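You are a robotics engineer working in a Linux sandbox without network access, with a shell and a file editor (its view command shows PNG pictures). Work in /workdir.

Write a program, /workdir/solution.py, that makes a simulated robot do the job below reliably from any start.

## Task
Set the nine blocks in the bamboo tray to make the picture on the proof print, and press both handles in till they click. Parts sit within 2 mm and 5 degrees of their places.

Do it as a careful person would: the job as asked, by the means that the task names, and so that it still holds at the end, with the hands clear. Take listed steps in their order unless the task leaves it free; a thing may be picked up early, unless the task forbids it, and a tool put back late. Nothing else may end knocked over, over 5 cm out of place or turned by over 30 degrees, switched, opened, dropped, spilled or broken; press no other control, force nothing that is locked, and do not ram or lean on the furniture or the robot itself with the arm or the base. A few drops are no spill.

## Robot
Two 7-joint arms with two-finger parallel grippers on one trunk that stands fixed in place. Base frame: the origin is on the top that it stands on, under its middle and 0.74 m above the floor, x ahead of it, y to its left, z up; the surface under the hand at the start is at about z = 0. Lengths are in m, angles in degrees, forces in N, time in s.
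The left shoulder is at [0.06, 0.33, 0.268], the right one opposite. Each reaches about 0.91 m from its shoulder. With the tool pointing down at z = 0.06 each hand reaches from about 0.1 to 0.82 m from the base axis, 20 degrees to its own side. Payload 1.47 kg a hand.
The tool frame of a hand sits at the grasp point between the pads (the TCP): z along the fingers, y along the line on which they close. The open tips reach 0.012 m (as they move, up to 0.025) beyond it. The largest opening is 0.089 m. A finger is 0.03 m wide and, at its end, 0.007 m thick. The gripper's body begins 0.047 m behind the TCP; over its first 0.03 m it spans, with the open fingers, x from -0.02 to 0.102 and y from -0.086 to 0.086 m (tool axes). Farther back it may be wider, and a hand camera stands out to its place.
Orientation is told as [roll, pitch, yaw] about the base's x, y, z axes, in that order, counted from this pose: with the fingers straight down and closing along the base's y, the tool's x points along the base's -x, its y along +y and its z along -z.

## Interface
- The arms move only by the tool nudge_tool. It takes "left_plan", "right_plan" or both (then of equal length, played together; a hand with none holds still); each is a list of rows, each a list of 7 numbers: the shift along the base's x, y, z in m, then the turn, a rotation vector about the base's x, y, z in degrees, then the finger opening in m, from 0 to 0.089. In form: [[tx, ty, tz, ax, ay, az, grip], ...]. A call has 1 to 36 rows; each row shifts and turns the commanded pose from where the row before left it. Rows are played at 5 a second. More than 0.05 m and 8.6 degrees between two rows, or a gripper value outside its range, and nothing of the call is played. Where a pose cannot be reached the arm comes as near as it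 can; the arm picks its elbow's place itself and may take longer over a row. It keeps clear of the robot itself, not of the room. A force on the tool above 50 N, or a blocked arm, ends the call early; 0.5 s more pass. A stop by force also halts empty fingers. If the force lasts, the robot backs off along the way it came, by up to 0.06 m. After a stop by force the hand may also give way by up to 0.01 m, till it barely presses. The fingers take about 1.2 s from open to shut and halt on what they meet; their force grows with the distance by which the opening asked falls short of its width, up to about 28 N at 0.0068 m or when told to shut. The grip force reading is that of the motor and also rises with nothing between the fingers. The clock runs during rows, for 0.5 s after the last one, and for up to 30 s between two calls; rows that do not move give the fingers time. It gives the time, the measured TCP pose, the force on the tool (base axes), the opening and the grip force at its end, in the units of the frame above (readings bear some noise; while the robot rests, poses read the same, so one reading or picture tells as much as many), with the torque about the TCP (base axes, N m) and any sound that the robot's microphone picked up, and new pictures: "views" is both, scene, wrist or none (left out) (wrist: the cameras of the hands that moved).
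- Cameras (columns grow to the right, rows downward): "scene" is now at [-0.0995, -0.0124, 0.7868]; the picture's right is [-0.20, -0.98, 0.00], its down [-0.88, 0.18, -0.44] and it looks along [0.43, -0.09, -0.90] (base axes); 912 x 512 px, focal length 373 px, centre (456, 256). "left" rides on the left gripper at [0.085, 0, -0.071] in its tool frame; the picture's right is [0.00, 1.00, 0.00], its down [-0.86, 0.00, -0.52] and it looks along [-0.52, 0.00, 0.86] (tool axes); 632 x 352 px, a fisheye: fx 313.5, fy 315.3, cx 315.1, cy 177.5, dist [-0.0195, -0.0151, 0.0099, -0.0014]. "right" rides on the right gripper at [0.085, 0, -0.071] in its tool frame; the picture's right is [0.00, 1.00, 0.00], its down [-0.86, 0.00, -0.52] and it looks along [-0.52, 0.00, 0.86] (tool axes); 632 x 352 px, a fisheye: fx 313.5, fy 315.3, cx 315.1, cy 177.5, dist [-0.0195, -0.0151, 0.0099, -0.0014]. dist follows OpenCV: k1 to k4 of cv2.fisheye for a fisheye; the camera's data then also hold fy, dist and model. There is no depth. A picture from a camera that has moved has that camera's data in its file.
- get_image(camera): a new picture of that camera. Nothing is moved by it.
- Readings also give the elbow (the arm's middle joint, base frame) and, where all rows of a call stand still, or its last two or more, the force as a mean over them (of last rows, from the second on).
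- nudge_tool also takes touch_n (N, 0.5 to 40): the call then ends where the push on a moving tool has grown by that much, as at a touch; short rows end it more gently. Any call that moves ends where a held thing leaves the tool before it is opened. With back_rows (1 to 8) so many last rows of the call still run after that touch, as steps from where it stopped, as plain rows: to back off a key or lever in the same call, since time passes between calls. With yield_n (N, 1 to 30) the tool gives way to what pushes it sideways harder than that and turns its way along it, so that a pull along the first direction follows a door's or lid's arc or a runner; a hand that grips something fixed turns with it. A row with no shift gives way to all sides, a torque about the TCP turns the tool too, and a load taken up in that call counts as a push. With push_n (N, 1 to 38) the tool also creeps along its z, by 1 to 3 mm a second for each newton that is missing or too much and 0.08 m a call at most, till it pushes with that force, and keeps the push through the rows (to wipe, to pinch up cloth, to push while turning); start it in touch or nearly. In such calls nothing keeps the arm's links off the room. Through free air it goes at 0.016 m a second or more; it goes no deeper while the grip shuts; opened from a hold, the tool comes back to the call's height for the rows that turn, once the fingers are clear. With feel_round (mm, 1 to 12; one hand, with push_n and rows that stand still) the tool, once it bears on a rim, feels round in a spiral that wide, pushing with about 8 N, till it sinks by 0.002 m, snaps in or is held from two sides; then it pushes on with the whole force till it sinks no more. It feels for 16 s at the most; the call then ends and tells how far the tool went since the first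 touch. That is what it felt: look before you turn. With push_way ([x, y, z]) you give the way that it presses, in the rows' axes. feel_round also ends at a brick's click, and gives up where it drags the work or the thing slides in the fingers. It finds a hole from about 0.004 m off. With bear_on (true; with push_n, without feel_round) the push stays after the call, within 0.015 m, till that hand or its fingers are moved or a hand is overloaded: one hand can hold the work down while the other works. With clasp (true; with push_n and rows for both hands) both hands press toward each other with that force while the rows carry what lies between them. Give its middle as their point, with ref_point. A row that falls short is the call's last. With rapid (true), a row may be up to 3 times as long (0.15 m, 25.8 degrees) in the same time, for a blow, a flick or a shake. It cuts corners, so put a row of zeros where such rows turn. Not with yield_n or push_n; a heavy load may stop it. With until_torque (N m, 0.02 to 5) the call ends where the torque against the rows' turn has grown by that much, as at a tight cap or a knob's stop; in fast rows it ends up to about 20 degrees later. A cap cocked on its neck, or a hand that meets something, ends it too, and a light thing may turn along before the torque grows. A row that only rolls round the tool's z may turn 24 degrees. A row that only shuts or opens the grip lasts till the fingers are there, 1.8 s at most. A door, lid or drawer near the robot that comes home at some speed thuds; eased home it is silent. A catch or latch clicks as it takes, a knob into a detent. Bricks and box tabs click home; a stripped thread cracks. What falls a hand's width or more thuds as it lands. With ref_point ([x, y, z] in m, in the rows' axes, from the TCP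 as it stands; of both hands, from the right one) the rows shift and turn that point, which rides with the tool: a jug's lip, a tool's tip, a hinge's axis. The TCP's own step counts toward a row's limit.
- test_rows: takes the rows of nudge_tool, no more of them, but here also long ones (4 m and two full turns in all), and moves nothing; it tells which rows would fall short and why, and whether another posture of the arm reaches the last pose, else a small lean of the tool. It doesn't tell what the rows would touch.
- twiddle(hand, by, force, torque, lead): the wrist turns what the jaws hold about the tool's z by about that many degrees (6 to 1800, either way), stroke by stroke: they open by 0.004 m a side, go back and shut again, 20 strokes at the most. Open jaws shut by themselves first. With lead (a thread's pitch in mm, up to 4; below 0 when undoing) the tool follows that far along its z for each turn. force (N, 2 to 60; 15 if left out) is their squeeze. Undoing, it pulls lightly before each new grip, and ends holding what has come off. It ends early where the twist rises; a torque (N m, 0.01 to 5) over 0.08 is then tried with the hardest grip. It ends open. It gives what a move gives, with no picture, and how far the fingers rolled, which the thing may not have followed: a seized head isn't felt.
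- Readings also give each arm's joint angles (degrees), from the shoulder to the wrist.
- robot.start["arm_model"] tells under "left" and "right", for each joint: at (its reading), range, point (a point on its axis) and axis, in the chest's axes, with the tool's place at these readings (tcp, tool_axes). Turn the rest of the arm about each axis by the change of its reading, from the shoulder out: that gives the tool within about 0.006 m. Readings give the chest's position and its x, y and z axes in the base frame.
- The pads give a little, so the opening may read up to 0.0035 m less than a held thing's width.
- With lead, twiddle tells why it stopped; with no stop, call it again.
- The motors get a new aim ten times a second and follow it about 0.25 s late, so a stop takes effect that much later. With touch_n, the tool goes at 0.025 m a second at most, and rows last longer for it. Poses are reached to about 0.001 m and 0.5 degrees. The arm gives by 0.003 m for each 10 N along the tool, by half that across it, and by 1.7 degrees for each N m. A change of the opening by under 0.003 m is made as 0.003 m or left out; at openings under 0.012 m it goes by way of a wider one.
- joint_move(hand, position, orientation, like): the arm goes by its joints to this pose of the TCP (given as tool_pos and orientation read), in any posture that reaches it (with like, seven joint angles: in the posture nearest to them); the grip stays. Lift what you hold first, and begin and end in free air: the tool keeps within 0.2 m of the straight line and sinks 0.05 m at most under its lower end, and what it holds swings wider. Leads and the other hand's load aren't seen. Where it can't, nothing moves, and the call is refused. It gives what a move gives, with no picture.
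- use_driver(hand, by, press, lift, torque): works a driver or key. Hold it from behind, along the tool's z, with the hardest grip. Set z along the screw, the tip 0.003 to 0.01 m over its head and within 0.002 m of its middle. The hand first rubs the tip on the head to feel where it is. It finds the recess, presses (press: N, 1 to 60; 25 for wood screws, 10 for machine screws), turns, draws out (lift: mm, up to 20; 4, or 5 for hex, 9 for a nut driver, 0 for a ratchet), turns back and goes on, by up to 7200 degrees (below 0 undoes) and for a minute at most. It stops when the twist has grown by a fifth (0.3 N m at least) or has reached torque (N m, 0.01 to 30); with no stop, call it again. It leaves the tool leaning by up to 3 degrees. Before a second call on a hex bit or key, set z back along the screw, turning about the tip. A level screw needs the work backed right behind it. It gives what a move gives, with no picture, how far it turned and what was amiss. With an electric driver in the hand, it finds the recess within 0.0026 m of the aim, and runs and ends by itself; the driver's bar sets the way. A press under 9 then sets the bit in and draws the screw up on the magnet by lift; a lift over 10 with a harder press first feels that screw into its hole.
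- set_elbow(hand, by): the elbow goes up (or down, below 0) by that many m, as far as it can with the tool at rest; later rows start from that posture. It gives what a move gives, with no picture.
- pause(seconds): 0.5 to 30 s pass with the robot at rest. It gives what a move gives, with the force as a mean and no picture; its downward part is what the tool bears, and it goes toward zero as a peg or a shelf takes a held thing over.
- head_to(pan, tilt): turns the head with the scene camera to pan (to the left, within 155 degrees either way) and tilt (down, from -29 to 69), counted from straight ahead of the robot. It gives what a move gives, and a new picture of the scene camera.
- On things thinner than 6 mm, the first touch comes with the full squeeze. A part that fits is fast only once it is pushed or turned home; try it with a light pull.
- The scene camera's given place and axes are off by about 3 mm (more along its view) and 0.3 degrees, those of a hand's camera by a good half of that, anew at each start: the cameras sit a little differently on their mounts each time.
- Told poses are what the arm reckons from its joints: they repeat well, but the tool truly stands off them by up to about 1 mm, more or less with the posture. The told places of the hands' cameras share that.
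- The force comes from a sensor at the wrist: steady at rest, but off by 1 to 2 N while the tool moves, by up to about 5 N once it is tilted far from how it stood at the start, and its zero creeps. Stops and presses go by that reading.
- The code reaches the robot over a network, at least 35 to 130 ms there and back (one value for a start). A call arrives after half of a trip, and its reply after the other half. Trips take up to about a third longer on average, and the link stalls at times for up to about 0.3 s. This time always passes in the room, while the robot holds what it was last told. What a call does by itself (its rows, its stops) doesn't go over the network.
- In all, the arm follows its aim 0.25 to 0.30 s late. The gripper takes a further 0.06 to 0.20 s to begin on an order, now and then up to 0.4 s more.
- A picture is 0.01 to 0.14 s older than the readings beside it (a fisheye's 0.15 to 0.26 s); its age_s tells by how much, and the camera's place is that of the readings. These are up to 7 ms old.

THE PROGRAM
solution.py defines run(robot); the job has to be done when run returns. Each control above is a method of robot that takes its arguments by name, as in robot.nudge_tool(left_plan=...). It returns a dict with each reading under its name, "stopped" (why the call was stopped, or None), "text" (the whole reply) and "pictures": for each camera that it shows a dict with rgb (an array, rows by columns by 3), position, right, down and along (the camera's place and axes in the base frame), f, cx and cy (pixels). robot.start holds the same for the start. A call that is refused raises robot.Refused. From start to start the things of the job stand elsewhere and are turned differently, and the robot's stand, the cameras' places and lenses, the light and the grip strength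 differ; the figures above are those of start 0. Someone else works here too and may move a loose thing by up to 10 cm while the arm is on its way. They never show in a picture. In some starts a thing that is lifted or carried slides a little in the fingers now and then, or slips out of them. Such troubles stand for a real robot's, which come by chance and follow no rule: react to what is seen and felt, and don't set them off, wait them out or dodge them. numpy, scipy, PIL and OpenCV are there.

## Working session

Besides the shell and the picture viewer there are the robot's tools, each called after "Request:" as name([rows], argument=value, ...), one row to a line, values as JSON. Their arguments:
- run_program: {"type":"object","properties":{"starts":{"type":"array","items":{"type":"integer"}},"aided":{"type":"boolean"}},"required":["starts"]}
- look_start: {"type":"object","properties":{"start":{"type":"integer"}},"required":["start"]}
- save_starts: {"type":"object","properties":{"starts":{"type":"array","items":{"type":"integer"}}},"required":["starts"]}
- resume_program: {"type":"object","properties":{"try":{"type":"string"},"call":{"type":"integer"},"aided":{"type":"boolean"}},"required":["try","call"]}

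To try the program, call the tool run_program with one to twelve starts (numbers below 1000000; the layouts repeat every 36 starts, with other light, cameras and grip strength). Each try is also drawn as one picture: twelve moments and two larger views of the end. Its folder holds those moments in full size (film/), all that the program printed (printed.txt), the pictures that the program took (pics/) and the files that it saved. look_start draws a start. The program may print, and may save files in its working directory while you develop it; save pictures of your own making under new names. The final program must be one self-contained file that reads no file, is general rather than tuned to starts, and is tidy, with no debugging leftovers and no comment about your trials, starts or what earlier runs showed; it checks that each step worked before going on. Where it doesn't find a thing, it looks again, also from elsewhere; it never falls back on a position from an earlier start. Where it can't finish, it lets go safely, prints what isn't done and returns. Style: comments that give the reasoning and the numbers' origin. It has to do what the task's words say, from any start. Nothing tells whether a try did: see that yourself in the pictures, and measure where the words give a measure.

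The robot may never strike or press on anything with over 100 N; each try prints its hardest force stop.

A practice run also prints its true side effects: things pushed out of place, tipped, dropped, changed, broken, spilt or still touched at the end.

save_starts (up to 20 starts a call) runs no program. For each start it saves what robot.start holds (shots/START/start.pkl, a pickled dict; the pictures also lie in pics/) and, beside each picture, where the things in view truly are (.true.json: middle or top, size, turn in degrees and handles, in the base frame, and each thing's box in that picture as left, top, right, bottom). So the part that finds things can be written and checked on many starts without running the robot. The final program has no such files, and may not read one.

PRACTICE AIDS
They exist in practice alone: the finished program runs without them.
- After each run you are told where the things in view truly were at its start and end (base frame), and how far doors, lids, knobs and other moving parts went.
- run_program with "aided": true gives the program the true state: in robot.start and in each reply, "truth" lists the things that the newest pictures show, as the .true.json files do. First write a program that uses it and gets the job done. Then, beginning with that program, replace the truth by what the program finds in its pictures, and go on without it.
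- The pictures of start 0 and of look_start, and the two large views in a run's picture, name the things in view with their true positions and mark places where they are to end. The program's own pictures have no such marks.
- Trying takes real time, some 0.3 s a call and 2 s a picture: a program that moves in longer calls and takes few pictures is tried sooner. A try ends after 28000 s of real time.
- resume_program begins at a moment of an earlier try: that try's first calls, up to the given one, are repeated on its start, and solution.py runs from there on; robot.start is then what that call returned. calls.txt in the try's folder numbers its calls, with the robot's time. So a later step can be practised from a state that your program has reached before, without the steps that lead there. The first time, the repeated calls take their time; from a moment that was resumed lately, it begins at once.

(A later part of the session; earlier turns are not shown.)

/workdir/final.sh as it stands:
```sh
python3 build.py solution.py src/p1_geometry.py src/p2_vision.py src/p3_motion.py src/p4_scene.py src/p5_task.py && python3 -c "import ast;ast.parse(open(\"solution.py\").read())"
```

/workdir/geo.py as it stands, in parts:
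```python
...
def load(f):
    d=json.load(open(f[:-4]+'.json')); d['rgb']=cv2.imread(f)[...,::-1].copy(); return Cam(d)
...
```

```bash
cd /workdir; grep -h -E "STOOD|drag_free|STAND|Trouble|TROUBLE" runs/048_start14/log.txt | cut -c1-220 | head -30; echo ----; grep -h -E "STOOD|drag_free|STAND|Trouble|TROUBLE" runs/048_start30/log.txt | cut -c1-220 | head -30
```

```text
 120.8   TROUBLE the left arm has no posture for it
 136.8   TROUBLE the hands could not get at the block in row 1, column 1
 161.1   TROUBLE a finger landed on something beside the block in row 2, column 1
 167.4   TROUBLE joint_move was refused: it found no way there; nothing moved
 215.1 STAND 180.5042242980768
 278.1 STAND 110.4027342353924
 303.8 STOOD [('white ', [0.232, -0.2, 0.034], 90), ('purple', [0.342, 0.355, 0.015], 23), ('pink p', [0.505, -0.082, 0.022], 59)]
 520.0   TROUBLE the block that does not lie face up slipped out of the fingers
 611.6   TROUBLE no clear way for the left arm
 649.5   TROUBLE no clear way for the right arm
 891.7   TROUBLE joint_move was refused: it found no way there; nothing moved
 899.0   TROUBLE the right arm did not come out as planned
 900.8   TROUBLE joint_move was refused: it found no way there; nothing moved
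 907.5   TROUBLE the right arm did not come out as planned
 909.2   TROUBLE joint_move was refused: it found no way there; nothing moved
 915.9   TROUBLE the right arm did not come out as planned
 937.3   TROUBLE the block in row 2, column 1 slipped out of the fingers
 939.6   TROUBLE the right arm was stopped on its way: stopped (right hand): the held thing left the tool; the commanded pose is now the measured one
1254.6   TROUBLE the block in row 3, column 2 slipped out of the fingers
1399.4   TROUBLE the block in row 2, column 2 slipped out of the fingers
1645.9   TROUBLE the left arm has no posture for it
----
  14.4   TROUBLE the right arm has no posture for it
  91.9 STAND 148.16270983292142
 135.3 STAND 558.1121704156626
 145.1   TROUBLE joint_move was refused: it found no way there; nothing moved
 174.9 STOOD [('green ', [0.421, -0.371, 0.023], 90), ('purple', [0.471, -0.083, 0.022], 59)]
 384.8   TROUBLE the block that does not lie face up is nowhere to be seen
 415.2   TROUBLE there is no room to lay the block that does not lie face up down
 415.2   TROUBLE there is no room to lay the block that does not lie face up down
 415.2   TROUBLE there is no room to lay the block that does not lie face up down
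 448.7   TROUBLE there is no room to lay the block that does not lie face up down
 448.7   TROUBLE there is no room to lay the block that does not lie face up down
 448.7   TROUBLE there is no room to lay the block that does not lie face up down
 479.7   TROUBLE the block that does not lie face up is nowhere to be seen
 611.7   TROUBLE there is no room to lay the block that does not lie face up down
 611.7   TROUBLE there is no room to lay the block that does not lie face up down
 611.7   TROUBLE there is no room to lay the block that does not lie face up down
 642.6   TROUBLE there is no room to lay the block that does not lie face up down
 642.6   TROUBLE there is no room to lay the block that does not lie face up down
 642.6   TROUBLE there is no room to lay the block that does not lie face up down
 673.4   TROUBLE there is no room to lay the block that does not lie face up down
 673.4   TROUBLE there is no room to lay the block that does not lie face up down
 673.4   TROUBLE there is no room to lay the block that does not lie face up down
 827.4   TROUBLE there is no room to lay the block that does not lie face up down
 827.4   TROUBLE there is no room to lay the block that does not lie face up down
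 827.4   TROUBLE there is no room to lay the block that does not lie face up down
 927.7   TROUBLE no clear way for the right arm
1002.9   TROUBLE the block in row 2, column 1 slipped out of the fingers
1068.2   TROUBLE the block in row 1, column 1 is nowhere to be seen
1476.4   TROUBLE the block in row 3, column 2 is nowhere to be seen
1476.4   TROUBLE the block in row 3, column 2 is nowhere to be seen
```

```bash
cd /workdir; sh final.sh; wc -l solution.py; grep -n -E "truth|open\(|pickle|log\(|Spy" solution.py | head; awk 'length>100' solution.py; python3 -m pyflakes solution.py 2>&1 | head; cp solution.py final_ctx13.py
```

```text
2441 solution.py
348:WOOD = np.array([.21, -.30])             # the table's log(red / green) and log(blue / green)
355:    """log(red / green) and log(blue / green), so shade drops out. The 8 calms dark pixels."""
356:    return np.log((rgb[..., ::2] + 8) / (rgb[..., 1:2] + 8))
488:        gy, gx = np.gradient(np.log(self.rgb + 8), axis=(0, 1))
694:    outline, its holes and its log(blue / green)."""
python3.13: No module named pyflakes
```

Request:
run_program(starts=[160,161,162,163,164,165,166,167,168,169,170,171])

```text
start 160: the program ran to its end; ended at 945 s after 592 calls; force stops 0; side effects: none; picture: runs/049_start160/film.png
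truly, at the start (base frame, m): bamboo tray middle [0.34, -0.042, 0.019], turned -17.0 degrees; blue picture block middle [0.376, -0.445, 0.006], turned -131.0 degrees; white picture block middle [0.313, 0.232, 0.017], turned 4.0 degrees; yellow picture block middle [0.393, 0.285, 0.017], turned 84.0 degrees; green picture block middle [0.463, -0.319, 0.012], turned -41.0 degrees; red picture block middle [0.243, 0.133, 0.017], turned 171.0 degrees; orange picture block middle [0.458, 0.147, 0.011], turned 3.0 degrees; teal picture block middle [0.166, -0.239, 0.013], turned 30.0 degrees; purple picture block middle [0.449, 0.216, 0.013], turned -10.0 degrees; pink picture block middle [0.096, 0.135, 0.006], turned -160.0 degrees; tray handle middle [0.232, -0.274, 0.018], turned -61.0 degrees; tray handle middle [0.229, -0.432, 0.013], turned -90.0 degrees; picture work board middle [0.31, -0.05, 0.011], turned -90.0 degrees; proof print middle [0.616, -0.002, 0.133], turned -88.0 degrees; white printed t-shirt middle [0.236, 0.616, 0.024], its own corners (two of the hem, then the upper outer ends) [[0.229, 0.645, 0.001], [0.217, 0.623, 0.001], [0.259, 0.566, 0.001], [0.155, 0.632, 0.007]], the middle of its top edge [0.297, 0.616, 0.01], 23% lying open
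truly, at the end (base frame, m): bamboo tray middle [0.34, -0.042, 0.019], turned -17.0 degrees; blue picture block middle [0.3, 0.033, 0.029], turned -17.0 degrees; white picture block middle [0.357, 0.016, 0.029], turned -17.0 degrees; yellow picture block middle [0.414, -0.001, 0.029], turned -17.0 degrees; green picture block middle [0.283, -0.024, 0.029], turned -17.0 degrees; red picture block middle [0.339, -0.042, 0.029], turned -17.0 degrees; orange picture block middle [0.398, -0.059, 0.029], turned -16.0 degrees; teal picture block middle [0.266, -0.083, 0.029], turned -16.0 degrees; purple picture block middle [0.323, -0.099, 0.029], turned -16.0 degrees; pink picture block middle [0.381, -0.117, 0.029], turned -16.0 degrees; tray handle middle [0.444, -0.073, 0.041], turned 163.0 degrees; tray handle middle [0.237, -0.011, 0.041], turned 163.0 degrees
Done: the nine blocks make the picture, and both handles have clicked home.

start 161: the program ran to its end; ended at 1014 s after 657 calls; force stops 0; side effects: none; picture: runs/049_start161/film.png
truly, at the start (base frame, m): bamboo tray middle [0.261, 0.021, 0.019], turned 89.0 degrees; blue picture block middle [0.203, -0.253, 0.017], turned -66.0 degrees; white picture block middle [0.202, 0.329, 0.017], turned -42.0 degrees; yellow picture block middle [0.529, 0.213, 0.006], turned 110.0 degrees; green picture block middle [0.173, -0.174, 0.014], turned 129.0 degrees; red picture block middle [0.452, 0.384, 0.006], turned -155.0 degrees; orange picture block middle [0.445, 0.145, 0.014], turned 10.0 degrees; teal picture block middle [0.446, -0.178, 0.014], turned -122.0 degrees; purple picture block middle [0.315, 0.302, 0.017], turned 77.0 degrees; pink picture block middle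 [0.053, 0.158, 0.006], turned -108.0 degrees; tray handle middle [0.317, -0.181, 0.018], turned -23.0 degrees; tray handle middle [0.239, -0.354, 0.016], turned -57.0 degrees; proof print middle [0.611, -0.007, 0.133], turned -91.0 degrees; picture work board middle [0.31, 0.0, 0.011], turned -90.0 degrees
truly, at the end (base frame, m): bamboo tray middle [0.261, 0.021, 0.019], turned 89.0 degrees; blue picture block middle [0.322, 0.08, 0.029], turned -91.0 degrees; white picture block middle [0.322, 0.02, 0.029], turned -91.0 degrees; yellow picture block middle [0.319, -0.04, 0.029], turned -91.0 degrees; green picture block middle [0.262, 0.081, 0.029], turned -91.0 degrees; red picture block middle [0.261, 0.021, 0.029], turned -91.0 degrees; orange picture block middle [0.26, -0.039, 0.029], turned -91.0 degrees; teal picture block middle [0.202, 0.082, 0.029], turned -91.0 degrees; purple picture block middle [0.201, 0.022, 0.029], turned -92.0 degrees; pink picture block middle [0.2, -0.038, 0.029], turned -92.0 degrees; tray handle middle [0.259, -0.087, 0.041], turned -91.0 degrees; tray handle middle [0.263, 0.129, 0.041], turned -91.0 degrees
Done: the nine blocks make the picture, and both handles have clicked home.

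start 162: the program ran to its end; ended at 1132 s after 759 calls; force stops 0; side effects: none; picture: runs/049_start162/film.png
truly, at the start (base frame, m): bamboo tray middle [0.328, -0.098, 0.019], turned -90.0 degrees; blue picture block middle [0.454, -0.365, 0.015], turned -43.0 degrees; white picture block middle [0.311, 0.235, 0.017], turned -179.0 degrees; yellow picture block middle [0.42, 0.142, 0.017], turned 54.0 degrees; green picture block middle [0.326, -0.262, 0.017], turned 91.0 degrees; red picture block middle [0.145, 0.105, 0.006], turned 108.0 degrees; orange picture block middle [0.175, -0.219, 0.012], turned 38.0 degrees; teal picture block middle [0.432, -0.492, 0.006], turned -16.0 degrees; purple picture block middle [0.394, 0.235, 0.017], turned -81.0 degrees; pink picture block middle [0.178, 0.204, 0.013], turned 127.0 degrees; tray handle middle [0.239, -0.447, 0.018], turned -108.0 degrees; tray handle middle [0.488, -0.259, 0.007], turned -153.0 degrees; proof print middle [0.613, -0.099, 0.133], turned -90.0 degrees; picture work board middle [0.323, -0.098, 0.011], turned -90.0 degrees
truly, at the end (base frame, m): bamboo tray middle [0.328, -0.098, 0.019], turned -90.0 degrees; blue picture block middle [0.388, -0.038, 0.029], turned -90.0 degrees; white picture block middle [0.389, -0.099, 0.029], turned -90.0 degrees; yellow picture block middle [0.388, -0.159, 0.029], turned -91.0 degrees; green picture block middle [0.329, -0.038, 0.029], turned -90.0 degrees; red picture block middle [0.328, -0.098, 0.029], turned -91.0 degrees; orange picture block middle [0.328, -0.158, 0.029], turned -91.0 degrees; teal picture block middle [0.269, -0.038, 0.029], turned -90.0 degrees; purple picture block middle [0.268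, -0.098, 0.029], turned -89.0 degrees; pink picture block middle [0.268, -0.159, 0.029], turned -90.0 degrees; tray handle middle [0.328, -0.206, 0.041], turned 90.0 degrees; tray handle middle [0.329, 0.01, 0.041], turned -90.0 degrees; white printed t-shirt middle [0.236, 0.566, 0.024], its own corners (two of the hem, then the upper outer ends) [[0.229, 0.595, 0.001], [0.217, 0.573, 0.001], [0.259, 0.516, 0.001], [0.155, 0.582, 0.007]], the middle of its top edge [0.297, 0.566, 0.01], 23% lying open
Done: the nine blocks make the picture, and both handles have clicked home.

start 163: the program ran to its end; ended at 1002 s after 640 calls; force stops 0; side effects: none; picture: runs/049_start163/film.png
truly, at the start (base frame, m): bamboo tray middle [0.264, -0.056, 0.018], turned -178.0 degrees; blue picture block middle [0.471, -0.264, 0.006], turned -177.0 degrees; white picture block middle [0.331, 0.314, 0.014], turned -39.0 degrees; yellow picture block middle [0.225, 0.148, 0.017], turned -64.0 degrees; green picture block middle [0.193, -0.291, 0.017], turned -164.0 degrees; red picture block middle [0.15, 0.238, 0.012], turned -128.0 degrees; orange picture block middle [0.504, 0.13, 0.006], turned 59.0 degrees; teal picture block middle [0.387, -0.23, 0.017], turned -92.0 degrees; purple picture block middle [0.339, 0.195, 0.017], turned -98.0 degrees; pink picture block middle [0.489, 0.282, 0.006], turned 121.0 degrees; tray handle middle [0.277, -0.428, 0.015], turned -57.0 degrees; tray handle middle [0.295, -0.239, 0.018], turned -55.0 degrees; proof print middle [0.618, -0.073, 0.133], turned -88.0 degrees; picture work board middle [0.304, -0.046, 0.011], turned -89.0 degrees; white printed t-shirt middle [0.236, 0.615, 0.024], its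 own corners (two of the hem, then the upper outer ends) [[0.229, 0.645, 0.001], [0.217, 0.623, 0.001], [0.26, 0.566, 0.001], [0.156, 0.631, 0.007]], the middle of its top edge [0.297, 0.616, 0.01], 23% lying open
truly, at the end (base frame, m): bamboo tray middle [0.264, -0.056, 0.018], turned -178.0 degrees; blue picture block middle [0.325, -0.115, 0.029], turned -178.0 degrees; white picture block middle [0.265, -0.116, 0.028], turned -178.0 degrees; yellow picture block middle [0.205, -0.118, 0.027], turned -178.0 degrees; green picture block middle [0.323, -0.054, 0.029], turned -178.0 degrees; red picture block middle [0.263, -0.056, 0.028], turned -177.0 degrees; orange picture block middle [0.203, -0.059, 0.027], turned -178.0 degrees; teal picture block middle [0.321, 0.006, 0.029], turned -178.0 degrees; purple picture block middle [0.261, 0.004, 0.028], turned -178.0 degrees; pink picture block middle [0.202, 0.002, 0.027], turned -179.0 degrees; tray handle middle [0.155, -0.06, 0.039], turned -178.0 degrees; tray handle middle [0.371, -0.052, 0.041], turned -178.0 degrees
Done: the nine blocks make the picture, and both handles have clicked home.

start 164: the program ran to its end; ended at 1007 s after 617 calls; force stops 0; side effects: none; picture: runs/049_start164/film.png
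truly, at the start (base frame, m): bamboo tray middle [0.33, -0.092, 0.019], turned -92.0 degrees; blue picture block middle [0.208, -0.414, 0.017], turned 147.0 degrees; white picture block middle [0.139, 0.132, 0.006], turned -158.0 degrees; yellow picture block middle [0.454, 0.278, 0.006], turned 89.0 degrees; green picture block middle [0.307, -0.294, 0.017], turned 103.0 degrees; red picture block middle [0.486, 0.112, 0.011], turned -112.0 degrees; orange picture block middle [0.125, 0.043, 0.006], turned -50.0 degrees; teal picture block middle [0.416, -0.345, 0.017], turned -45.0 degrees; purple picture block middle [0.163, 0.218, 0.006], turned -126.0 degrees; pink picture block middle [0.385, 0.085, 0.017], turned 7.0 degrees; tray handle middle [0.453, -0.238, 0.016], turned 0.0 degrees; tray handle middle [0.153, -0.176, 0.013], turned -148.0 degrees; picture work board middle [0.325, -0.092, 0.011], turned -92.0 degrees; proof print middle [0.61, -0.12, 0.133], turned -96.0 degrees; white printed t-shirt middle [0.236, 0.566, 0.024], its own corners (two of the hem, then the upper outer ends) [[0.229, 0.595, 0.001], [0.217, 0.573, 0.001], [0.259, 0.516, 0.001], [0.155, 0.582, 0.007]], the middle of its top edge [0.297, 0.566, 0.01], 23% lying open
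truly, at the end (base frame, m): bamboo tray middle [0.331, -0.092, 0.019], turned -92.0 degrees; blue picture block middle [0.393, -0.034, 0.029], turned -92.0 degrees; white picture block middle [0.391, -0.094, 0.029], turned -91.0 degrees; yellow picture block middle [0.388, -0.154, 0.029], turned -92.0 degrees; green picture block middle [0.333, -0.031, 0.029], turned -92.0 degrees; red picture block middle [0.33, -0.091, 0.029], turned -93.0 degrees; orange picture block middle [0.328, -0.152, 0.029], turned -92.0 degrees; teal picture block middle [0.272, -0.029, 0.029], turned -92.0 degrees; purple picture block middle [0.271, -0.089, 0.029], turned -92.0 degrees; pink picture block middle [0.268, -0.15, 0.029], turned -92.0 degrees; tray handle middle [0.327, -0.2, 0.041], turned 88.0 degrees; tray handle middle [0.335, 0.016, 0.041], turned -92.0 degrees; white printed t-shirt middle [0.236, 0.566, 0.024], its own corners (two of the hem, then the upper outer ends) [[0.229, 0.595, 0.001], [0.217, 0.573, 0.001], [0.259, 0.516, 0.001], [0.155, 0.582, 0.007]], the middle of its top edge [0.297, 0.566, 0.01], 23% lying open
Done: the nine blocks make the picture, and both handles have clicked home.

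start 165: the program ran to its end; ended at 938 s after 642 calls; force stops 0; side effects: none; picture: runs/049_start165/film.png
truly, at the start (base frame, m): bamboo tray middle [0.345, 0.131, 0.019], turned -87.0 degrees; blue picture block middle [0.131, -0.027, 0.006], turned 111.0 degrees; white picture block middle [0.025, 0.159, 0.006], turned 22.0 degrees; yellow picture block middle [0.182, 0.407, 0.013], turned 64.0 degrees; green picture block middle [0.241, -0.059, 0.017], turned 150.0 degrees; red picture block middle [0.311, 0.497, 0.013], turned 62.0 degrees; orange picture block middle [0.48, 0.39, 0.012], turned -47.0 degrees; teal picture block middle [0.326, -0.241, 0.012], turned -162.0 degrees; purple picture block middle [0.408, 0.458, 0.017], turned -81.0 degrees; pink picture block middle [0.302, 0.332, 0.017], turned -164.0 degrees; tray handle middle [0.367, -0.084, 0.018], turned -84.0 degrees; tray handle middle [0.425, -0.266, 0.007], turned 133.0 degrees; picture work board middle [0.34, 0.131, 0.011], turned -87.0 degrees; proof print middle [0.619, 0.101, 0.133], turned -88.0 degrees; white printed t-shirt middle [0.236, 0.766, 0.024], its own corners (two of the hem, then the upper outer ends) [[0.228, 0.795, 0.001], [0.217, 0.773, 0.001], [0.259, 0.716, 0.001], [0.155, 0.782, 0.007]], the middle of its top edge [0.297, 0.766, 0.01], 23% lying open
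truly, at the end (base frame, m): bamboo tray middle [0.345, 0.131, 0.019], turned -87.0 degrees; blue picture block middle [0.403, 0.193, 0.029], turned -87.0 degrees; white picture block middle [0.406, 0.134, 0.029], turned -87.0 degrees; yellow picture block middle [0.408, 0.074, 0.029], turned -87.0 degrees; green picture block middle [0.343, 0.191, 0.029], turned -87.0 degrees; red picture block middle [0.345, 0.131, 0.029], turned -87.0 degrees; orange picture block middle [0.348, 0.071, 0.029], turned -88.0 degrees; teal picture block middle [0.283, 0.188, 0.029], turned -88.0 degrees; purple picture block middle [0.285, 0.128, 0.029], turned -87.0 degrees; pink picture block middle [0.288, 0.068, 0.029], turned -87.0 degrees; tray handle middle [0.34, 0.239, 0.041], turned -87.0 degrees; tray handle middle [0.35, 0.023, 0.041], turned -87.0 degrees
Done: the nine blocks make the picture, and both handles have clicked home.

start 166: the program ran to its end; ended at 1218 s after 781 calls; force stops 0; side effects: none; picture: runs/049_start166/film.png
truly, at the start (base frame, m): bamboo tray middle [0.315, -0.1, 0.019], turned -90.0 degrees; blue picture block middle [0.127, -0.196, 0.006], turned -97.0 degrees; white picture block middle [0.19, 0.162, 0.017], turned -98.0 degrees; yellow picture block middle [0.448, 0.093, 0.014], turned -162.0 degrees; green picture block middle [0.49, -0.46, 0.006], turned 39.0 degrees; red picture block middle [0.264, 0.162, 0.017], turned 126.0 degrees; orange picture block middle [0.32, 0.315, 0.006], turned -163.0 degrees; teal picture block middle [0.477, -0.296, 0.006], turned 81.0 degrees; purple picture block middle [0.558, 0.115, 0.006], turned -97.0 degrees; pink picture block middle [0.362, 0.14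, 0.017], turned 148.0 degrees; tray handle middle [0.208, -0.391, 0.018], turned -149.0 degrees; tray handle middle [0.404, -0.355, 0.018], turned 169.0 degrees; proof print middle [0.618, -0.093, 0.133], turned -92.0 degrees; picture work board middle [0.31, -0.1, 0.011], turned -90.0 degrees
truly, at the end (base frame, m): bamboo tray middle [0.315, -0.1, 0.019], turned -90.0 degrees; blue picture block middle [0.375, -0.04, 0.029], turned -90.0 degrees; white picture block middle [0.376, -0.1, 0.029], turned -90.0 degrees; yellow picture block middle [0.375, -0.16, 0.029], turned -90.0 degrees; green picture block middle [0.316, -0.04, 0.029], turned -90.0 degrees; red picture block middle [0.316, -0.1, 0.029], turned -90.0 degrees; orange picture block middle [0.315, -0.161, 0.029], turned -90.0 degrees; teal picture block middle [0.255, -0.04, 0.029], turned -90.0 degrees; purple picture block middle [0.255, -0.1, 0.029], turned -90.0 degrees; pink picture block middle [0.255, -0.16, 0.029], turned -89.0 degrees; tray handle middle [0.315, -0.208, 0.041], turned 90.0 degrees; tray handle middle [0.315, 0.008, 0.041], turned -90.0 degrees; white printed t-shirt middle [0.236, 0.566, 0.024], its own corners (two of the hem, then the upper outer ends) [[0.229, 0.595, 0.001], [0.217, 0.573, 0.001], [0.259, 0.516, 0.001], [0.155, 0.582, 0.007]], the middle of its top edge [0.297, 0.566, 0.01], 23% lying open
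Done: the nine blocks make the picture, and both handles have clicked home.

start 167: the program ran to its end; ended at 998 s after 638 calls; force stops 0; side effects: none; picture: runs/049_start167/film.png
truly, at the start (base frame, m): bamboo tray middle [0.315, -0.1, 0.019], turned -90.0 degrees; blue picture block middle [0.198, -0.412, 0.017], turned 46.0 degrees; white picture block middle [0.241, 0.288, 0.006], turned -124.0 degrees; yellow picture block middle [0.569, 0.215, 0.006], turned -150.0 degrees; green picture block middle [0.335, -0.285, 0.017], turned 23.0 degrees; red picture block middle [0.412, 0.144, 0.017], turned 2.0 degrees; orange picture block middle [0.312, 0.155, 0.017], turned 130.0 degrees; teal picture block middle [0.343, -0.478, 0.011], turned -108.0 degrees; purple picture block middle [0.56, 0.115, 0.006], turned -83.0 degrees; pink picture block middle [0.146, 0.079, 0.006], turned -50.0 degrees; tray handle middle [0.136, -0.218, 0.013], turned 164.0 degrees; tray handle middle [0.399, -0.427, 0.018], turned -81.0 degrees; proof print middle [0.597, -0.163, 0.133], turned -78.0 degrees; picture work board middle [0.31, -0.1, 0.011], turned -90.0 degrees
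truly, at the end (base frame, m): bamboo tray middle [0.315, -0.1, 0.019], turned -90.0 degrees; blue picture block middle [0.376, -0.039, 0.029], turned -90.0 degrees; white picture block middle [0.375, -0.1, 0.029], turned -90.0 degrees; yellow picture block middle [0.376, -0.16, 0.029], turned -90.0 degrees; green picture block middle [0.315, -0.04, 0.029], turned -89.0 degrees; red picture block middle [0.315, -0.1, 0.029], turned -90.0 degrees; orange picture block middle [0.315, -0.16, 0.029], turned -90.0 degrees; teal picture block middle [0.255, -0.04, 0.029], turned -89.0 degrees; purple picture block middle [0.256, -0.101, 0.029], turned -90.0 degrees; pink picture block middle [0.255, -0.16, 0.029], turned -90.0 degrees; tray handle middle [0.315, 0.008, 0.041], turned 90.0 degrees; tray handle middle [0.315, -0.208, 0.041], turned 90.0 degrees; white printed t-shirt middle [0.236, 0.565, 0.024], its own corners (two of the hem, then the upper outer ends) [[0.229, 0.595, 0.001], [0.217, 0.573, 0.001], [0.26, 0.516, 0.001], [0.156, 0.581, 0.007]], the middle of its top edge [0.297, 0.566, 0.01], 23% lying open
Done: the nine blocks make the picture, and both handles have clicked home.

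start 168: the program ran to its end; ended at 970 s after 654 calls; force stops 0; side effects: none; picture: runs/049_start168/film.png
truly, at the start (base frame, m): bamboo tray middle [0.343, -0.001, 0.019], turned 167.0 degrees; blue picture block middle [0.173, -0.276, 0.013], turned 6.0 degrees; white picture block middle [0.234, 0.17, 0.017], turned 120.0 degrees; yellow picture block middle [0.295, 0.353, 0.016], turned 38.0 degrees; green picture block middle [0.344, -0.163, 0.017], turned 91.0 degrees; red picture block middle [0.417, 0.252, 0.017], turned -173.0 degrees; orange picture block middle [0.581, 0.27, 0.006], turned 169.0 degrees; teal picture block middle [0.284, -0.374, 0.012], turned -141.0 degrees; purple picture block middle [0.46, 0.17, 0.006], turned 1.0 degrees; pink picture block middle [0.216, 0.259, 0.017], turned 14.0 degrees; tray handle middle [0.145, -0.17, 0.007], turned 167.0 degrees; tray handle middle [0.476, -0.217, 0.013], turned 0.0 degrees; proof print middle [0.62, 0.031, 0.133], turned -87.0 degrees; picture work board middle [0.31, 0.0, 0.011], turned -90.0 degrees; white printed t-shirt middle [0.236, 0.666, 0.024], its own corners (two of the hem, then the upper outer ends) [[0.229, 0.695, 0.001], [0.217, 0.673, 0.001], [0.259, 0.616, 0.001], [0.155, 0.682, 0.007]], the middle of its top edge [0.297, 0.666, 0.01], 23% lying open
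truly, at the end (base frame, m): bamboo tray middle [0.343, -0.001, 0.019], turned 167.0 degrees; blue picture block middle [0.299, 0.071, 0.029], turned -13.0 degrees; white picture block middle [0.356, 0.057, 0.029], turned -13.0 degrees; yellow picture block middle [0.416, 0.043, 0.029], turned -14.0 degrees; green picture block middle [0.285, 0.013, 0.029], turned -13.0 degrees; red picture block middle [0.344, -0.001, 0.029], turned -13.0 degrees; orange picture block middle [0.402, -0.015, 0.029], turned -13.0 degrees; teal picture block middle [0.272, -0.046, 0.029], turned -14.0 degrees; purple picture block middle [0.33, -0.06, 0.029], turned -13.0 degrees; pink picture block middle [0.388, -0.073, 0.029], turned -13.0 degrees; tray handle middle [0.449, -0.026, 0.041], turned 167.0 degrees; tray handle middle [0.238, 0.023, 0.041], turned 167.0 degrees
Done: the nine blocks make the picture, and both handles have clicked home.

start 169: the program ran to its end; ended at 1043 s after 655 calls; force stops 0; side effects: none; picture: runs/049_start169/film.png
truly, at the start (base frame, m): bamboo tray middle [0.284, -0.116, 0.018], turned -3.0 degrees; blue picture block middle [0.461, -0.248, 0.013], turned -6.0 degrees; white picture block middle [0.457, -0.027, 0.016], turned -109.0 degrees; yellow picture block middle [0.432, 0.106, 0.017], turned -33.0 degrees; green picture block middle [0.199, -0.267, 0.017], turned -139.0 degrees; red picture block middle [0.189, 0.158, 0.013], turned 59.0 degrees; orange picture block middle [0.211, 0.074, 0.017], turned 4.0 degrees; teal picture block middle [0.231, -0.409, 0.017], turned 113.0 degrees; purple picture block middle [0.207, 0.274, 0.006], turned 180.0 degrees; pink picture block middle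 [0.39, 0.229, 0.016], turned -53.0 degrees; tray handle middle [0.264, -0.283, 0.018], turned 175.0 degrees; tray handle middle [0.309, -0.515, 0.007], turned 90.0 degrees; picture work board middle [0.326, -0.123, 0.011], turned -92.0 degrees; proof print middle [0.604, -0.057, 0.133], turned -87.0 degrees; white printed t-shirt middle [0.236, 0.566, 0.024], its own corners (two of the hem, then the upper outer ends) [[0.229, 0.595, 0.001], [0.217, 0.573, 0.001], [0.259, 0.516, 0.001], [0.155, 0.582, 0.007]], the middle of its top edge [0.297, 0.566, 0.01], 23% lying open
truly, at the end (base frame, m): bamboo tray middle [0.284, -0.116, 0.018], turned -3.0 degrees; blue picture block middle [0.227, -0.053, 0.027], turned -3.0 degrees; white picture block middle [0.288, -0.057, 0.028], turned -3.0 degrees; yellow picture block middle [0.347, -0.06, 0.029], turned -3.0 degrees; green picture block middle [0.224, -0.113, 0.027], turned -4.0 degrees; red picture block middle [0.283, -0.117, 0.028], turned -3.0 degrees; orange picture block middle [0.344, -0.12, 0.029], turned -3.0 degrees; teal picture block middle [0.221, -0.173, 0.027], turned -3.0 degrees; purple picture block middle [0.281, -0.177, 0.028], turned -3.0 degrees; pink picture block middle [0.341, -0.18, 0.029], turned -3.0 degrees; tray handle middle [0.392, -0.122, 0.041], turned 177.0 degrees; tray handle middle [0.176, -0.111, 0.039], turned 177.0 degrees; white printed t-shirt middle [0.236, 0.566, 0.024], its own corners (two of the hem, then the upper outer ends) [[0.229, 0.595, 0.001], [0.217, 0.573, 0.001], [0.259, 0.516, 0.001], [0.155, 0.582, 0.007]], the middle of its top edge [0.297, 0.566, 0.01], 23% lying open
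Done: the nine blocks make the picture, and both handles have clicked home.

start 170: the program ran to its end; ended at 967 s after 655 calls; force stops 0; side effects: none; picture: runs/049_start170/film.png
truly, at the start (base frame, m): bamboo tray middle [0.352, -0.137, 0.019], turned 4.0 degrees; blue picture block middle [0.218, -0.443, 0.017], turned -148.0 degrees; white picture block middle [0.255, 0.136, 0.017], turned -46.0 degrees; yellow picture block middle [0.457, 0.024, 0.017], turned 132.0 degrees; green picture block middle [0.31, -0.585, 0.006], turned 55.0 degrees; red picture block middle [0.282, 0.029, 0.017], turned -11.0 degrees; orange picture block middle [0.419, 0.189, 0.014], turned 27.0 degrees; teal picture block middle [0.328, -0.332, 0.017], turned -5.0 degrees; purple picture block middle [0.405, 0.112, 0.017], turned 173.0 degrees; pink picture block middle [0.148, 0.039, 0.006], turned -49.0 degrees; tray handle middle [0.421, -0.351, 0.018], turned 127.0 degrees; tray handle middle [0.227, -0.332, 0.018], turned 179.0 degrees; picture work board middle [0.333, -0.173, 0.011], turned -90.0 degrees; proof print middle [0.597, -0.191, 0.133], turned -91.0 degrees; white printed t-shirt middle [0.236, 0.465, 0.024], its own corners (two of the hem, then the upper outer ends) [[0.229, 0.495, 0.001], [0.217, 0.473, 0.001], [0.26, 0.416, 0.001], [0.156, 0.481, 0.007]], the middle of its top edge [0.297, 0.466, 0.01], 23% lying open
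truly, at the end (base frame, m): bamboo tray middle [0.352, -0.137, 0.019], turned 4.0 degrees; blue picture block middle [0.417, -0.193, 0.029], turned -176.0 degrees; white picture block middle [0.357, -0.197, 0.029], turned -176.0 degrees; yellow picture block middle [0.296, -0.201, 0.029], turned -176.0 degrees; green picture block middle [0.411, -0.133, 0.029], turned -176.0 degrees; red picture block middle [0.352, -0.136, 0.029], turned -176.0 degrees; orange picture block middle [0.292, -0.141, 0.029], turned -176.0 degrees; teal picture block middle [0.407, -0.073, 0.029], turned -176.0 degrees; purple picture block middle [0.347, -0.077, 0.029], turned -175.0 degrees; pink picture block middle [0.288, -0.082, 0.029], turned -176.0 degrees; tray handle middle [0.244, -0.145, 0.041], turned -176.0 degrees; tray handle middle [0.459, -0.129, 0.041], turned 4.0 degrees; white printed t-shirt middle [0.236, 0.465, 0.024], its own corners (two of the hem, then the upper outer ends) [[0.229, 0.495, 0.001], [0.217, 0.473, 0.001], [0.26, 0.416, 0.001], [0.156, 0.481, 0.007]], the middle of its top edge [0.297, 0.466, 0.01], 23% lying open; picture work board middle [0.333, -0.173, 0.011], turned -90.0 degrees
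Done: the nine blocks make the picture, and both handles have clicked home.

start 171: the program ran to its end; ended at 968 s after 624 calls; force stops 0; side effects: none; picture: runs/049_start171/film.png
truly, at the start (base frame, m): bamboo tray middle [0.273, -0.09, 0.019], turned -88.0 degrees; blue picture block middle [0.473, -0.297, 0.006], turned 20.0 degrees; white picture block middle [0.121, 0.16, 0.013], turned 68.0 degrees; yellow picture block middle [0.155, 0.067, 0.017], turned -93.0 degrees; green picture block middle [0.175, -0.383, 0.017], turned 119.0 degrees; red picture block middle [0.343, 0.248, 0.017], turned 11.0 degrees; orange picture block middle [0.495, 0.153, 0.006], turned 80.0 degrees; teal picture block middle [0.374, -0.345, 0.017], turned -69.0 degrees; purple picture block middle [0.308, 0.172, 0.017], turned 47.0 degrees; pink picture block middle [0.265, 0.095, 0.017], turned 5.0 degrees; tray handle middle [0.308, -0.26, 0.018], turned 102.0 degrees; tray handle middle [0.285, -0.515, 0.007], turned 121.0 degrees; proof print middle [0.606, -0.083, 0.133], turned -93.0 degrees; picture work board middle [0.268, -0.09, 0.011], turned -88.0 degrees
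truly, at the end (base frame, m): bamboo tray middle [0.273, -0.09, 0.019], turned -88.0 degrees; blue picture block middle [0.332, -0.028, 0.029], turned -88.0 degrees; white picture block middle [0.333, -0.089, 0.029], turned -88.0 degrees; yellow picture block middle [0.334, -0.148, 0.029], turned -89.0 degrees; green picture block middle [0.271, -0.03, 0.029], turned -88.0 degrees; red picture block middle [0.273, -0.091, 0.029], turned -89.0 degrees; orange picture block middle [0.275, -0.15, 0.029], turned -88.0 degrees; teal picture block middle [0.211, -0.032, 0.029], turned -88.0 degrees; purple picture block middle [0.213, -0.092, 0.029], turned -88.0 degrees; pink picture block middle [0.215, -0.152, 0.029], turned -88.0 degrees; tray handle middle [0.276, -0.198, 0.041], turned -88.0 degrees; tray handle middle [0.27, 0.018, 0.041], turned 92.0 degrees; white printed t-shirt middle [0.236, 0.566, 0.024], its own corners (two of the hem, then the upper outer ends) [[0.229, 0.595, 0.001], [0.217, 0.573, 0.001], [0.259, 0.516, 0.001], [0.155, 0.582, 0.007]], the middle of its top edge [0.297, 0.566, 0.01], 23% lying open
Done: the nine blocks make the picture, and both handles have clicked home.
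```

View /workdir/runs/049_start170/film.png

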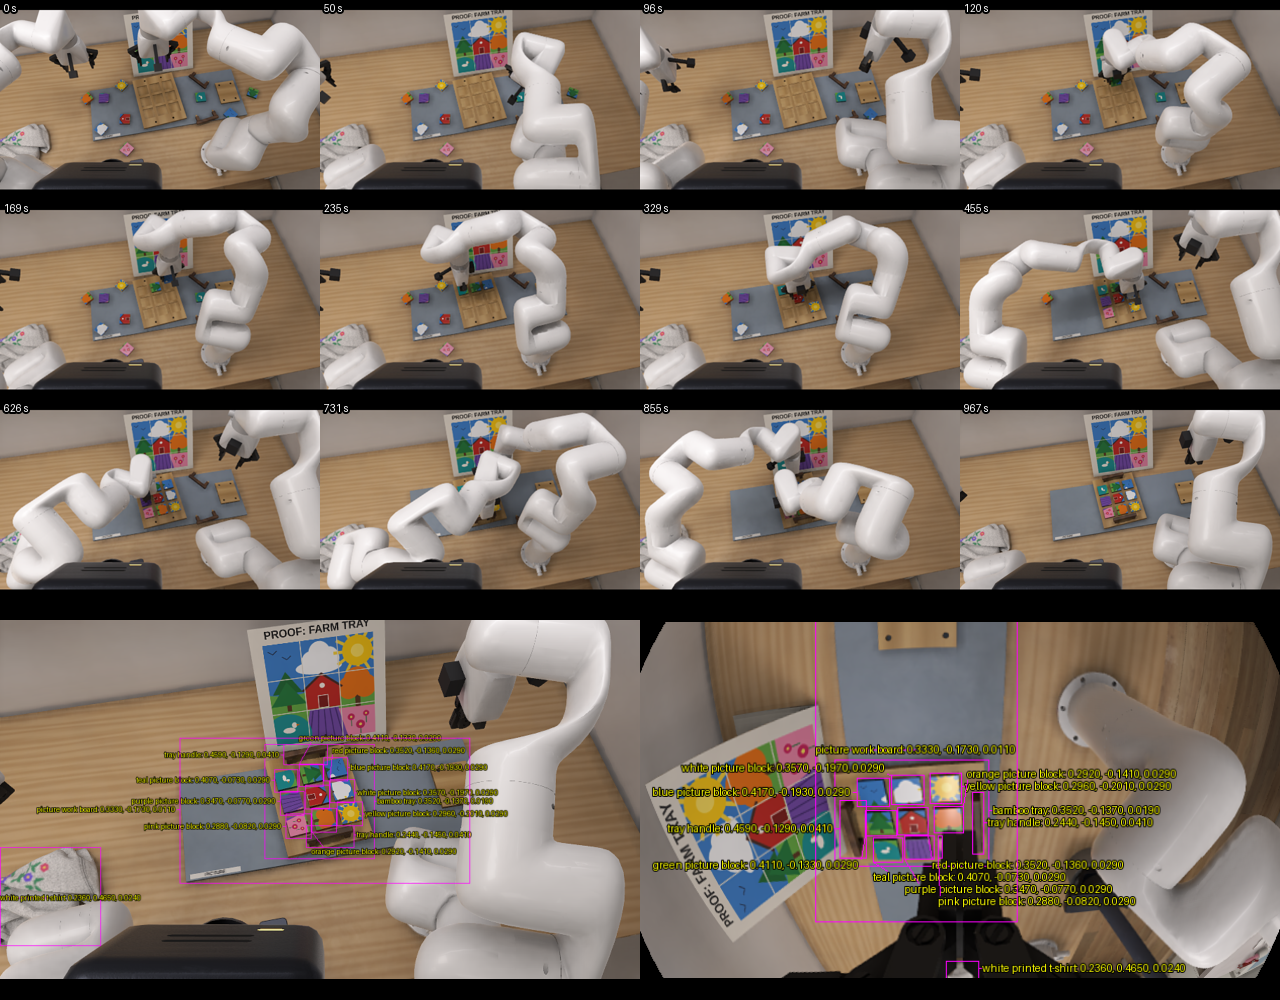

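```bash
cd /workdir; ls runs/049_start170 runs/049_start170/film | head -50; cat runs/049_start170/printed.txt; tail -3 runs/049_start170/calls.txt | cut -c1-300; for s in 160 161 162 163 164 165 166 167 168 169 170 171; do echo $s clicks $(grep -ci click runs/049_start$s/calls.txt) slips $(grep -c "left the tool" runs/049_start$s/calls.txt) thud $(grep -ci thud runs/049_start$s/calls.txt); done
```

```text
runs/049_start170:
calls.txt
film
film.png
pics
printed.txt
solution.py

runs/049_start170/film:
00_0s.png
01_50s.png
02_96s.png
03_120s.png
04_169s.png
05_235s.png
06_329s.png
07_455s.png
08_626s.png
09_731s.png
10_855s.png
11_967s.png
Done: the nine blocks make the picture, and both handles have clicked home.
653 963.7 s joint_move
654 965.5 s joint_move
655 967.3 s joint_move
160 clicks 0 slips 0 thud 0
161 clicks 0 slips 0 thud 0
162 clicks 0 slips 0 thud 0
163 clicks 0 slips 0 thud 0
164 clicks 0 slips 0 thud 0
165 clicks 0 slips 0 thud 0
166 clicks 0 slips 0 thud 0
167 clicks 0 slips 0 thud 0
168 clicks 0 slips 0 thud 0
169 clicks 0 slips 0 thud 0
170 clicks 0 slips 0 thud 0
171 clicks 0 slips 0 thud 0
```

Request:
look_start(start=161)

```text
time: 0.0
left_tool_pos: [0.355, 0.3468, 0.3405]
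left_orientation: [0.0, 0.0, 0.1]
left_ft_force: [0.0, 0.0, 0.0]
left_torque: [0.0, 0.0, 0.0]
left_grip_width: 0.0888
left_gripper_force: 0.1
left_joint angles: [57.2, -50.4, -36.7, 128.1, -27.6, 95.3, -150.9]
left_elbow: [-0.0219, 0.514, 0.487]
right_tool_pos: [0.39, -0.0349, 0.3231]
right_orientation: [-0.1, 0.0, 0.0]
right_ft_force: [0.0, 0.0, 0.0]
right_torque: [0.0, 0.0, 0.0]
right_grip_width: 0.0888
right_gripper_force: 0.0
right_joint angles: [37.5, -7.1, 4.0, 109.1, 0.5, 78.1, -138.6]
right_elbow: [0.07, -0.3178, 0.565]
chest position: [0.0001, 0.0001, 0.2678]
chest axes: [[1.0, 0.0004, 0.0], [-0.0004, 1.0, 0.0], [0.0, 0.0, 1.0]]
pictures: runs/050_start161/pics/000_scene.png, runs/050_start161/pics/000_right.png, runs/050_start161/pics/000_left.png
```

```bash
cd /workdir; ls runs/049_start161/pics | wc -l; ls runs/049_start161/pics | head -20; ls shots | head -50; python3 - <<'EOF'
import json,glob
f=sorted(glob.glob('shots/*/pics/*scene*.true.json'))[0]
d=json.load(open(f)); print(f); print(json.dumps(d)[:1500])
EOF
```

```text
174
000_left.json
000_left.png
000_right.json
000_right.png
000_scene.json
000_scene.png
010_left.json
010_left.png
015_left.json
015_left.png
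023_right.json
023_right.png
027_right.json
027_right.png
031_right.json
031_right.png
035_right.json
035_right.png
040_left.json
040_left.png
0
1
10
11
12
13
14
15
16
17
18
19
2
20
21
22
23
24
25
26
27
28
29
3
30
31
32
33
34
35
4
5
6
7
8
9
shots/0/pics/000_scene.true.json
{"time_s": 0.0, "things": [{"name": "bamboo tray", "centre": [0.265, -0.05, 0.019], "size": [0.248, 0.196, 0.016], "yaw": -90.0, "tilt": 0, "foot_top_z": [0.011, 0.027], "box": [383, 210, 507, 308]}, {"name": "blue picture block", "centre": [-0.01, -0.202, 0.006], "size": [0.046, 0.046, 0.012], "yaw": 151.0, "tilt": 0, "foot_top_z": [0.0, 0.012], "box": [528, 351, 556, 381]}, {"name": "white picture block", "centre": [0.315, 0.131, 0.017], "size": [0.046, 0.046, 0.012], "yaw": -159.0, "tilt": 0, "foot_top_z": [0.011, 0.023], "box": [348, 239, 375, 265]}, {"name": "yellow picture block", "centre": [0.222, 0.151, 0.017], "size": [0.046, 0.046, 0.012], "yaw": -48.0, "tilt": 0, "foot_top_z": [0.011, 0.023], "box": [341, 277, 371, 306]}, {"name": "green picture block", "centre": [0.243, -0.212, 0.017], "size": [0.046, 0.046, 0.012], "yaw": 83.0, "tilt": 0, "foot_top_z": [0.011, 0.023], "box": [503, 242, 526, 264]}, {"name": "red picture block", "centre": [0.418, 0.148, 0.006], "size": [0.046, 0.046, 0.012], "yaw": -171.0, "tilt": 0, "foot_top_z": [0.0, 0.012], "box": [340, 207, 364, 230]}, {"name": "orange picture block", "centre": [0.145, 0.125, 0.017], "size": [0.046, 0.046, 0.012], "yaw": 13.0, "tilt": 0, "foot_top_z": [0.011, 0.023], "box": [357, 308, 386, 337]}, {"name": "teal picture block", "centre": [0.297, -0.472, 0.006], "size": [0.046, 0.046, 0.012], "yaw": 91.0, "tilt": 0, "foot_top_z": [0.0, 0.012], "box": [598, 206, 624, 227]}, {"name": "purple picture block", "centr
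```

View /workdir/runs/050_start161/pics/000_right.png

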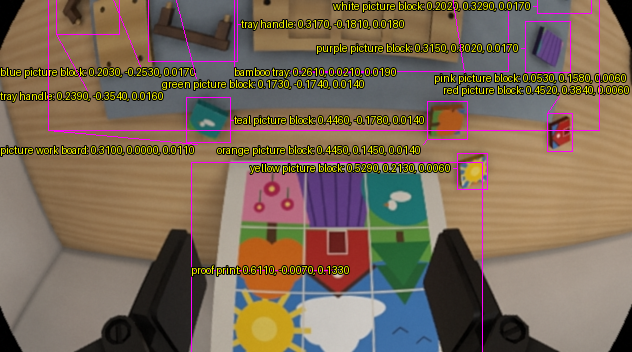

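View /workdir/runs/049_start161/pics/000_right.png

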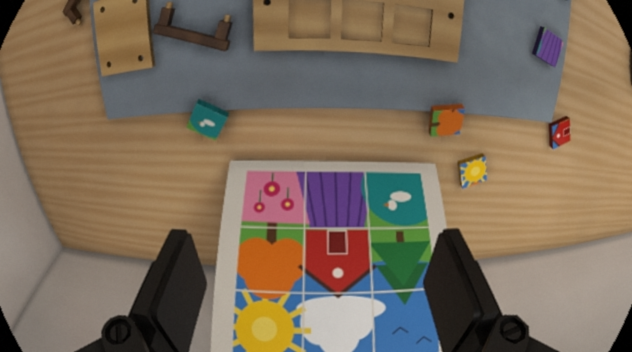

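View /workdir/runs/050_start161/pics/000_scene.png

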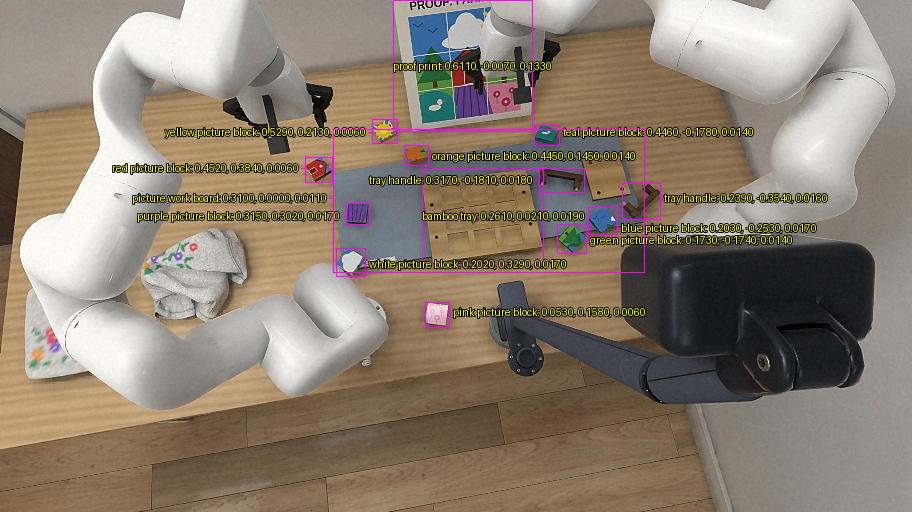

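```bash
cd /workdir; python3 - <<'EOF'
import json,glob,numpy as np,cv2
# pick the picture that looks most squarely at the empty tray and rectify it
best=[]
for run,(cx,cy,yaw) in {'049_start161':(.261,.021,89),'049_start168':(.343,-.001,167)}.items():
    c=np.array([cx,cy,.027]); opts=[]
    for f in sorted(glob.glob(f'runs/{run}/pics/*_[lr]*.json'))[:14]:
        d=json.load(open(f)); p=np.array(d['position']); v=c-p
        opts.append((v@np.array(d['along'])/np.linalg.norm(v),f))
    f=max(opts)[1]; d=json.load(open(f)); im=cv2.imread(f[:-4]+'png')
    u,v=np.meshgrid(np.linspace(-.14,.14,560),np.linspace(.11,-.11,440)); a=np.radians(yaw)
    P=c+u[...,None]*[np.cos(a),np.sin(a),0]+v[...,None]*[-np.sin(a),np.cos(a),0]
    Q=(P-d['position'])@np.array([d['right'],d['down'],d['along']]).T
    K=np.array([[d['f'],0,d['cx']],[0,d['fy'],d['cy']],[0,0,1.]])
    px,_=cv2.fisheye.projectPoints(Q.reshape(1,-1,3),np.zeros(3),np.zeros(3),K,np.array(d['dist']))
    px=px.reshape(440,560,2).astype(np.float32); best.append(cv2.remap(im,px[...,0],px[...,1],cv2.INTER_CUBIC)); print(f)
cv2.imwrite('tmp/tray_sym.png',np.hstack(best))
EOF
cat > tmp/ends.py <<'EOF'
import numpy as np
# tray x, y, yaw; then blue..pink x, y, yaw; then handles (from the run reply)
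E={160:[(.34,-.042,-17),(.3,.033,-17),(.357,.016,-17),(.414,-.001,-17),(.283,-.024,-17),(.339,-.042,-17),(.398,-.059,-16),(.266,-.083,-16),(.323,-.099,-16),(.381,-.117,-16)],
161:[(.261,.021,89),(.322,.08,-91),(.322,.02,-91),(.319,-.04,-91),(.262,.081,-91),(.261,.021,-91),(.26,-.039,-91),(.202,.082,-91),(.201,.022,-92),(.2,-.038,-92)],
162:[(.328,-.098,-90),(.388,-.038,-90),(.389,-.099,-90),(.388,-.159,-91),(.329,-.038,-90),(.328,-.098,-91),(.328,-.158,-91),(.269,-.038,-90),(.268,-.098,-89),(.268,-.159,-90)],
163:[(.264,-.056,-178),(.325,-.115,-178),(.265,-.116,-178),(.205,-.118,-178),(.323,-.054,-178),(.263,-.056,-177),(.203,-.059,-178),(.321,.006,-178),(.261,.004,-178),(.202,.002,-179)],
164:[(.331,-.092,-92),(.393,-.034,-92),(.391,-.094,-91),(.388,-.154,-92),(.333,-.031,-92),(.33,-.091,-93),(.328,-.152,-92),(.272,-.029,-92),(.271,-.089,-92),(.268,-.15,-92)],
165:[(.345,.131,-87),(.403,.193,-87),(.406,.134,-87),(.408,.074,-87),(.343,.191,-87),(.345,.131,-87),(.348,.071,-88),(.283,.188,-88),(.285,.128,-87),(.288,.068,-87)],
166:[(.315,-.1,-90),(.375,-.04,-90),(.376,-.1,-90),(.375,-.16,-90),(.316,-.04,-90),(.316,-.1,-90),(.315,-.161,-90),(.255,-.04,-90),(.255,-.1,-90),(.255,-.16,-89)],
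167:[(.315,-.1,-90),(.376,-.039,-90),(.375,-.1,-90),(.376,-.16,-90),(.315,-.04,-89),(.315,-.1,-90),(.315,-.16,-90),(.255,-.04,-89),(.256,-.101,-90),(.255,-.16,-90)],
168:[(.343,-.001,167),(.299,.071,-13),(.356,.057,-13),(.416,.043,-14),(.285,.013,-13),(.344,-.001,-13),(.402,-.015,-13),(.272,-.046,-14),(.33,-.06,-13),(.388,-.073,-13)],
169:[(.284,-.116,-3),(.227,-.053,-3),(.288,-.057,-3),(.347,-.06,-3),(.224,-.113,-4),(.283,-.117,-3),(.344,-.12,-3),(.221,-.173,-3),(.281,-.177,-3),(.341,-.18,-3)],
170:[(.352,-.137,4),(.417,-.193,-176),(.357,-.197,-176),(.296,-.201,-176),(.411,-.133,-176),(.352,-.136,-176),(.292,-.141,-176),(.407,-.073,-176),(.347,-.077,-175),(.288,-.082,-176)],
171:[(.273,-.09,-88),(.332,-.028,-88),(.333,-.089,-88),(.334,-.148,-89),(.271,-.03,-88),(.273,-.091,-89),(.275,-.15,-88),(.211,-.032,-88),(.213,-.092,-88),(.215,-.152,-88)]}
for s,(t,*b) in E.items():
    b=np.array(b); yaw=t[2]+180*(abs((b[4,2]-t[2]+180)%360-180)>90); a=np.radians(yaw)
    want=np.array([[(c-1)*.06,(1-r)*.06] for r in range(3) for c in range(3)])@np.array([[np.cos(a),np.sin(a)],[-np.sin(a),np.cos(a)]])+t[:2]
    print(s,'max mm %.1f'%(1e3*np.linalg.norm(b[:,:2]-want,axis=1).max()),'max deg',np.abs((b[:,2]-yaw+180)%360-180).max())
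EOF
python3 tmp/ends.py
```

```text
runs/049_start161/pics/035_right.json
runs/049_start168/pics/029_right.json
160 max mm 1.5 max deg 1.0
161 max mm 1.0 max deg 1.0
162 max mm 1.4 max deg 1.0
163 max mm 1.5 max deg 1.0
164 max mm 1.5 max deg 1.0
165 max mm 1.6 max deg 1.0
166 max mm 1.0 max deg 1.0
167 max mm 1.4 max deg 1.0
168 max mm 1.4 max deg 1.0
169 max mm 1.4 max deg 1.0
170 max mm 1.0 max deg 1.0
171 max mm 1.1 max deg 1.0
```

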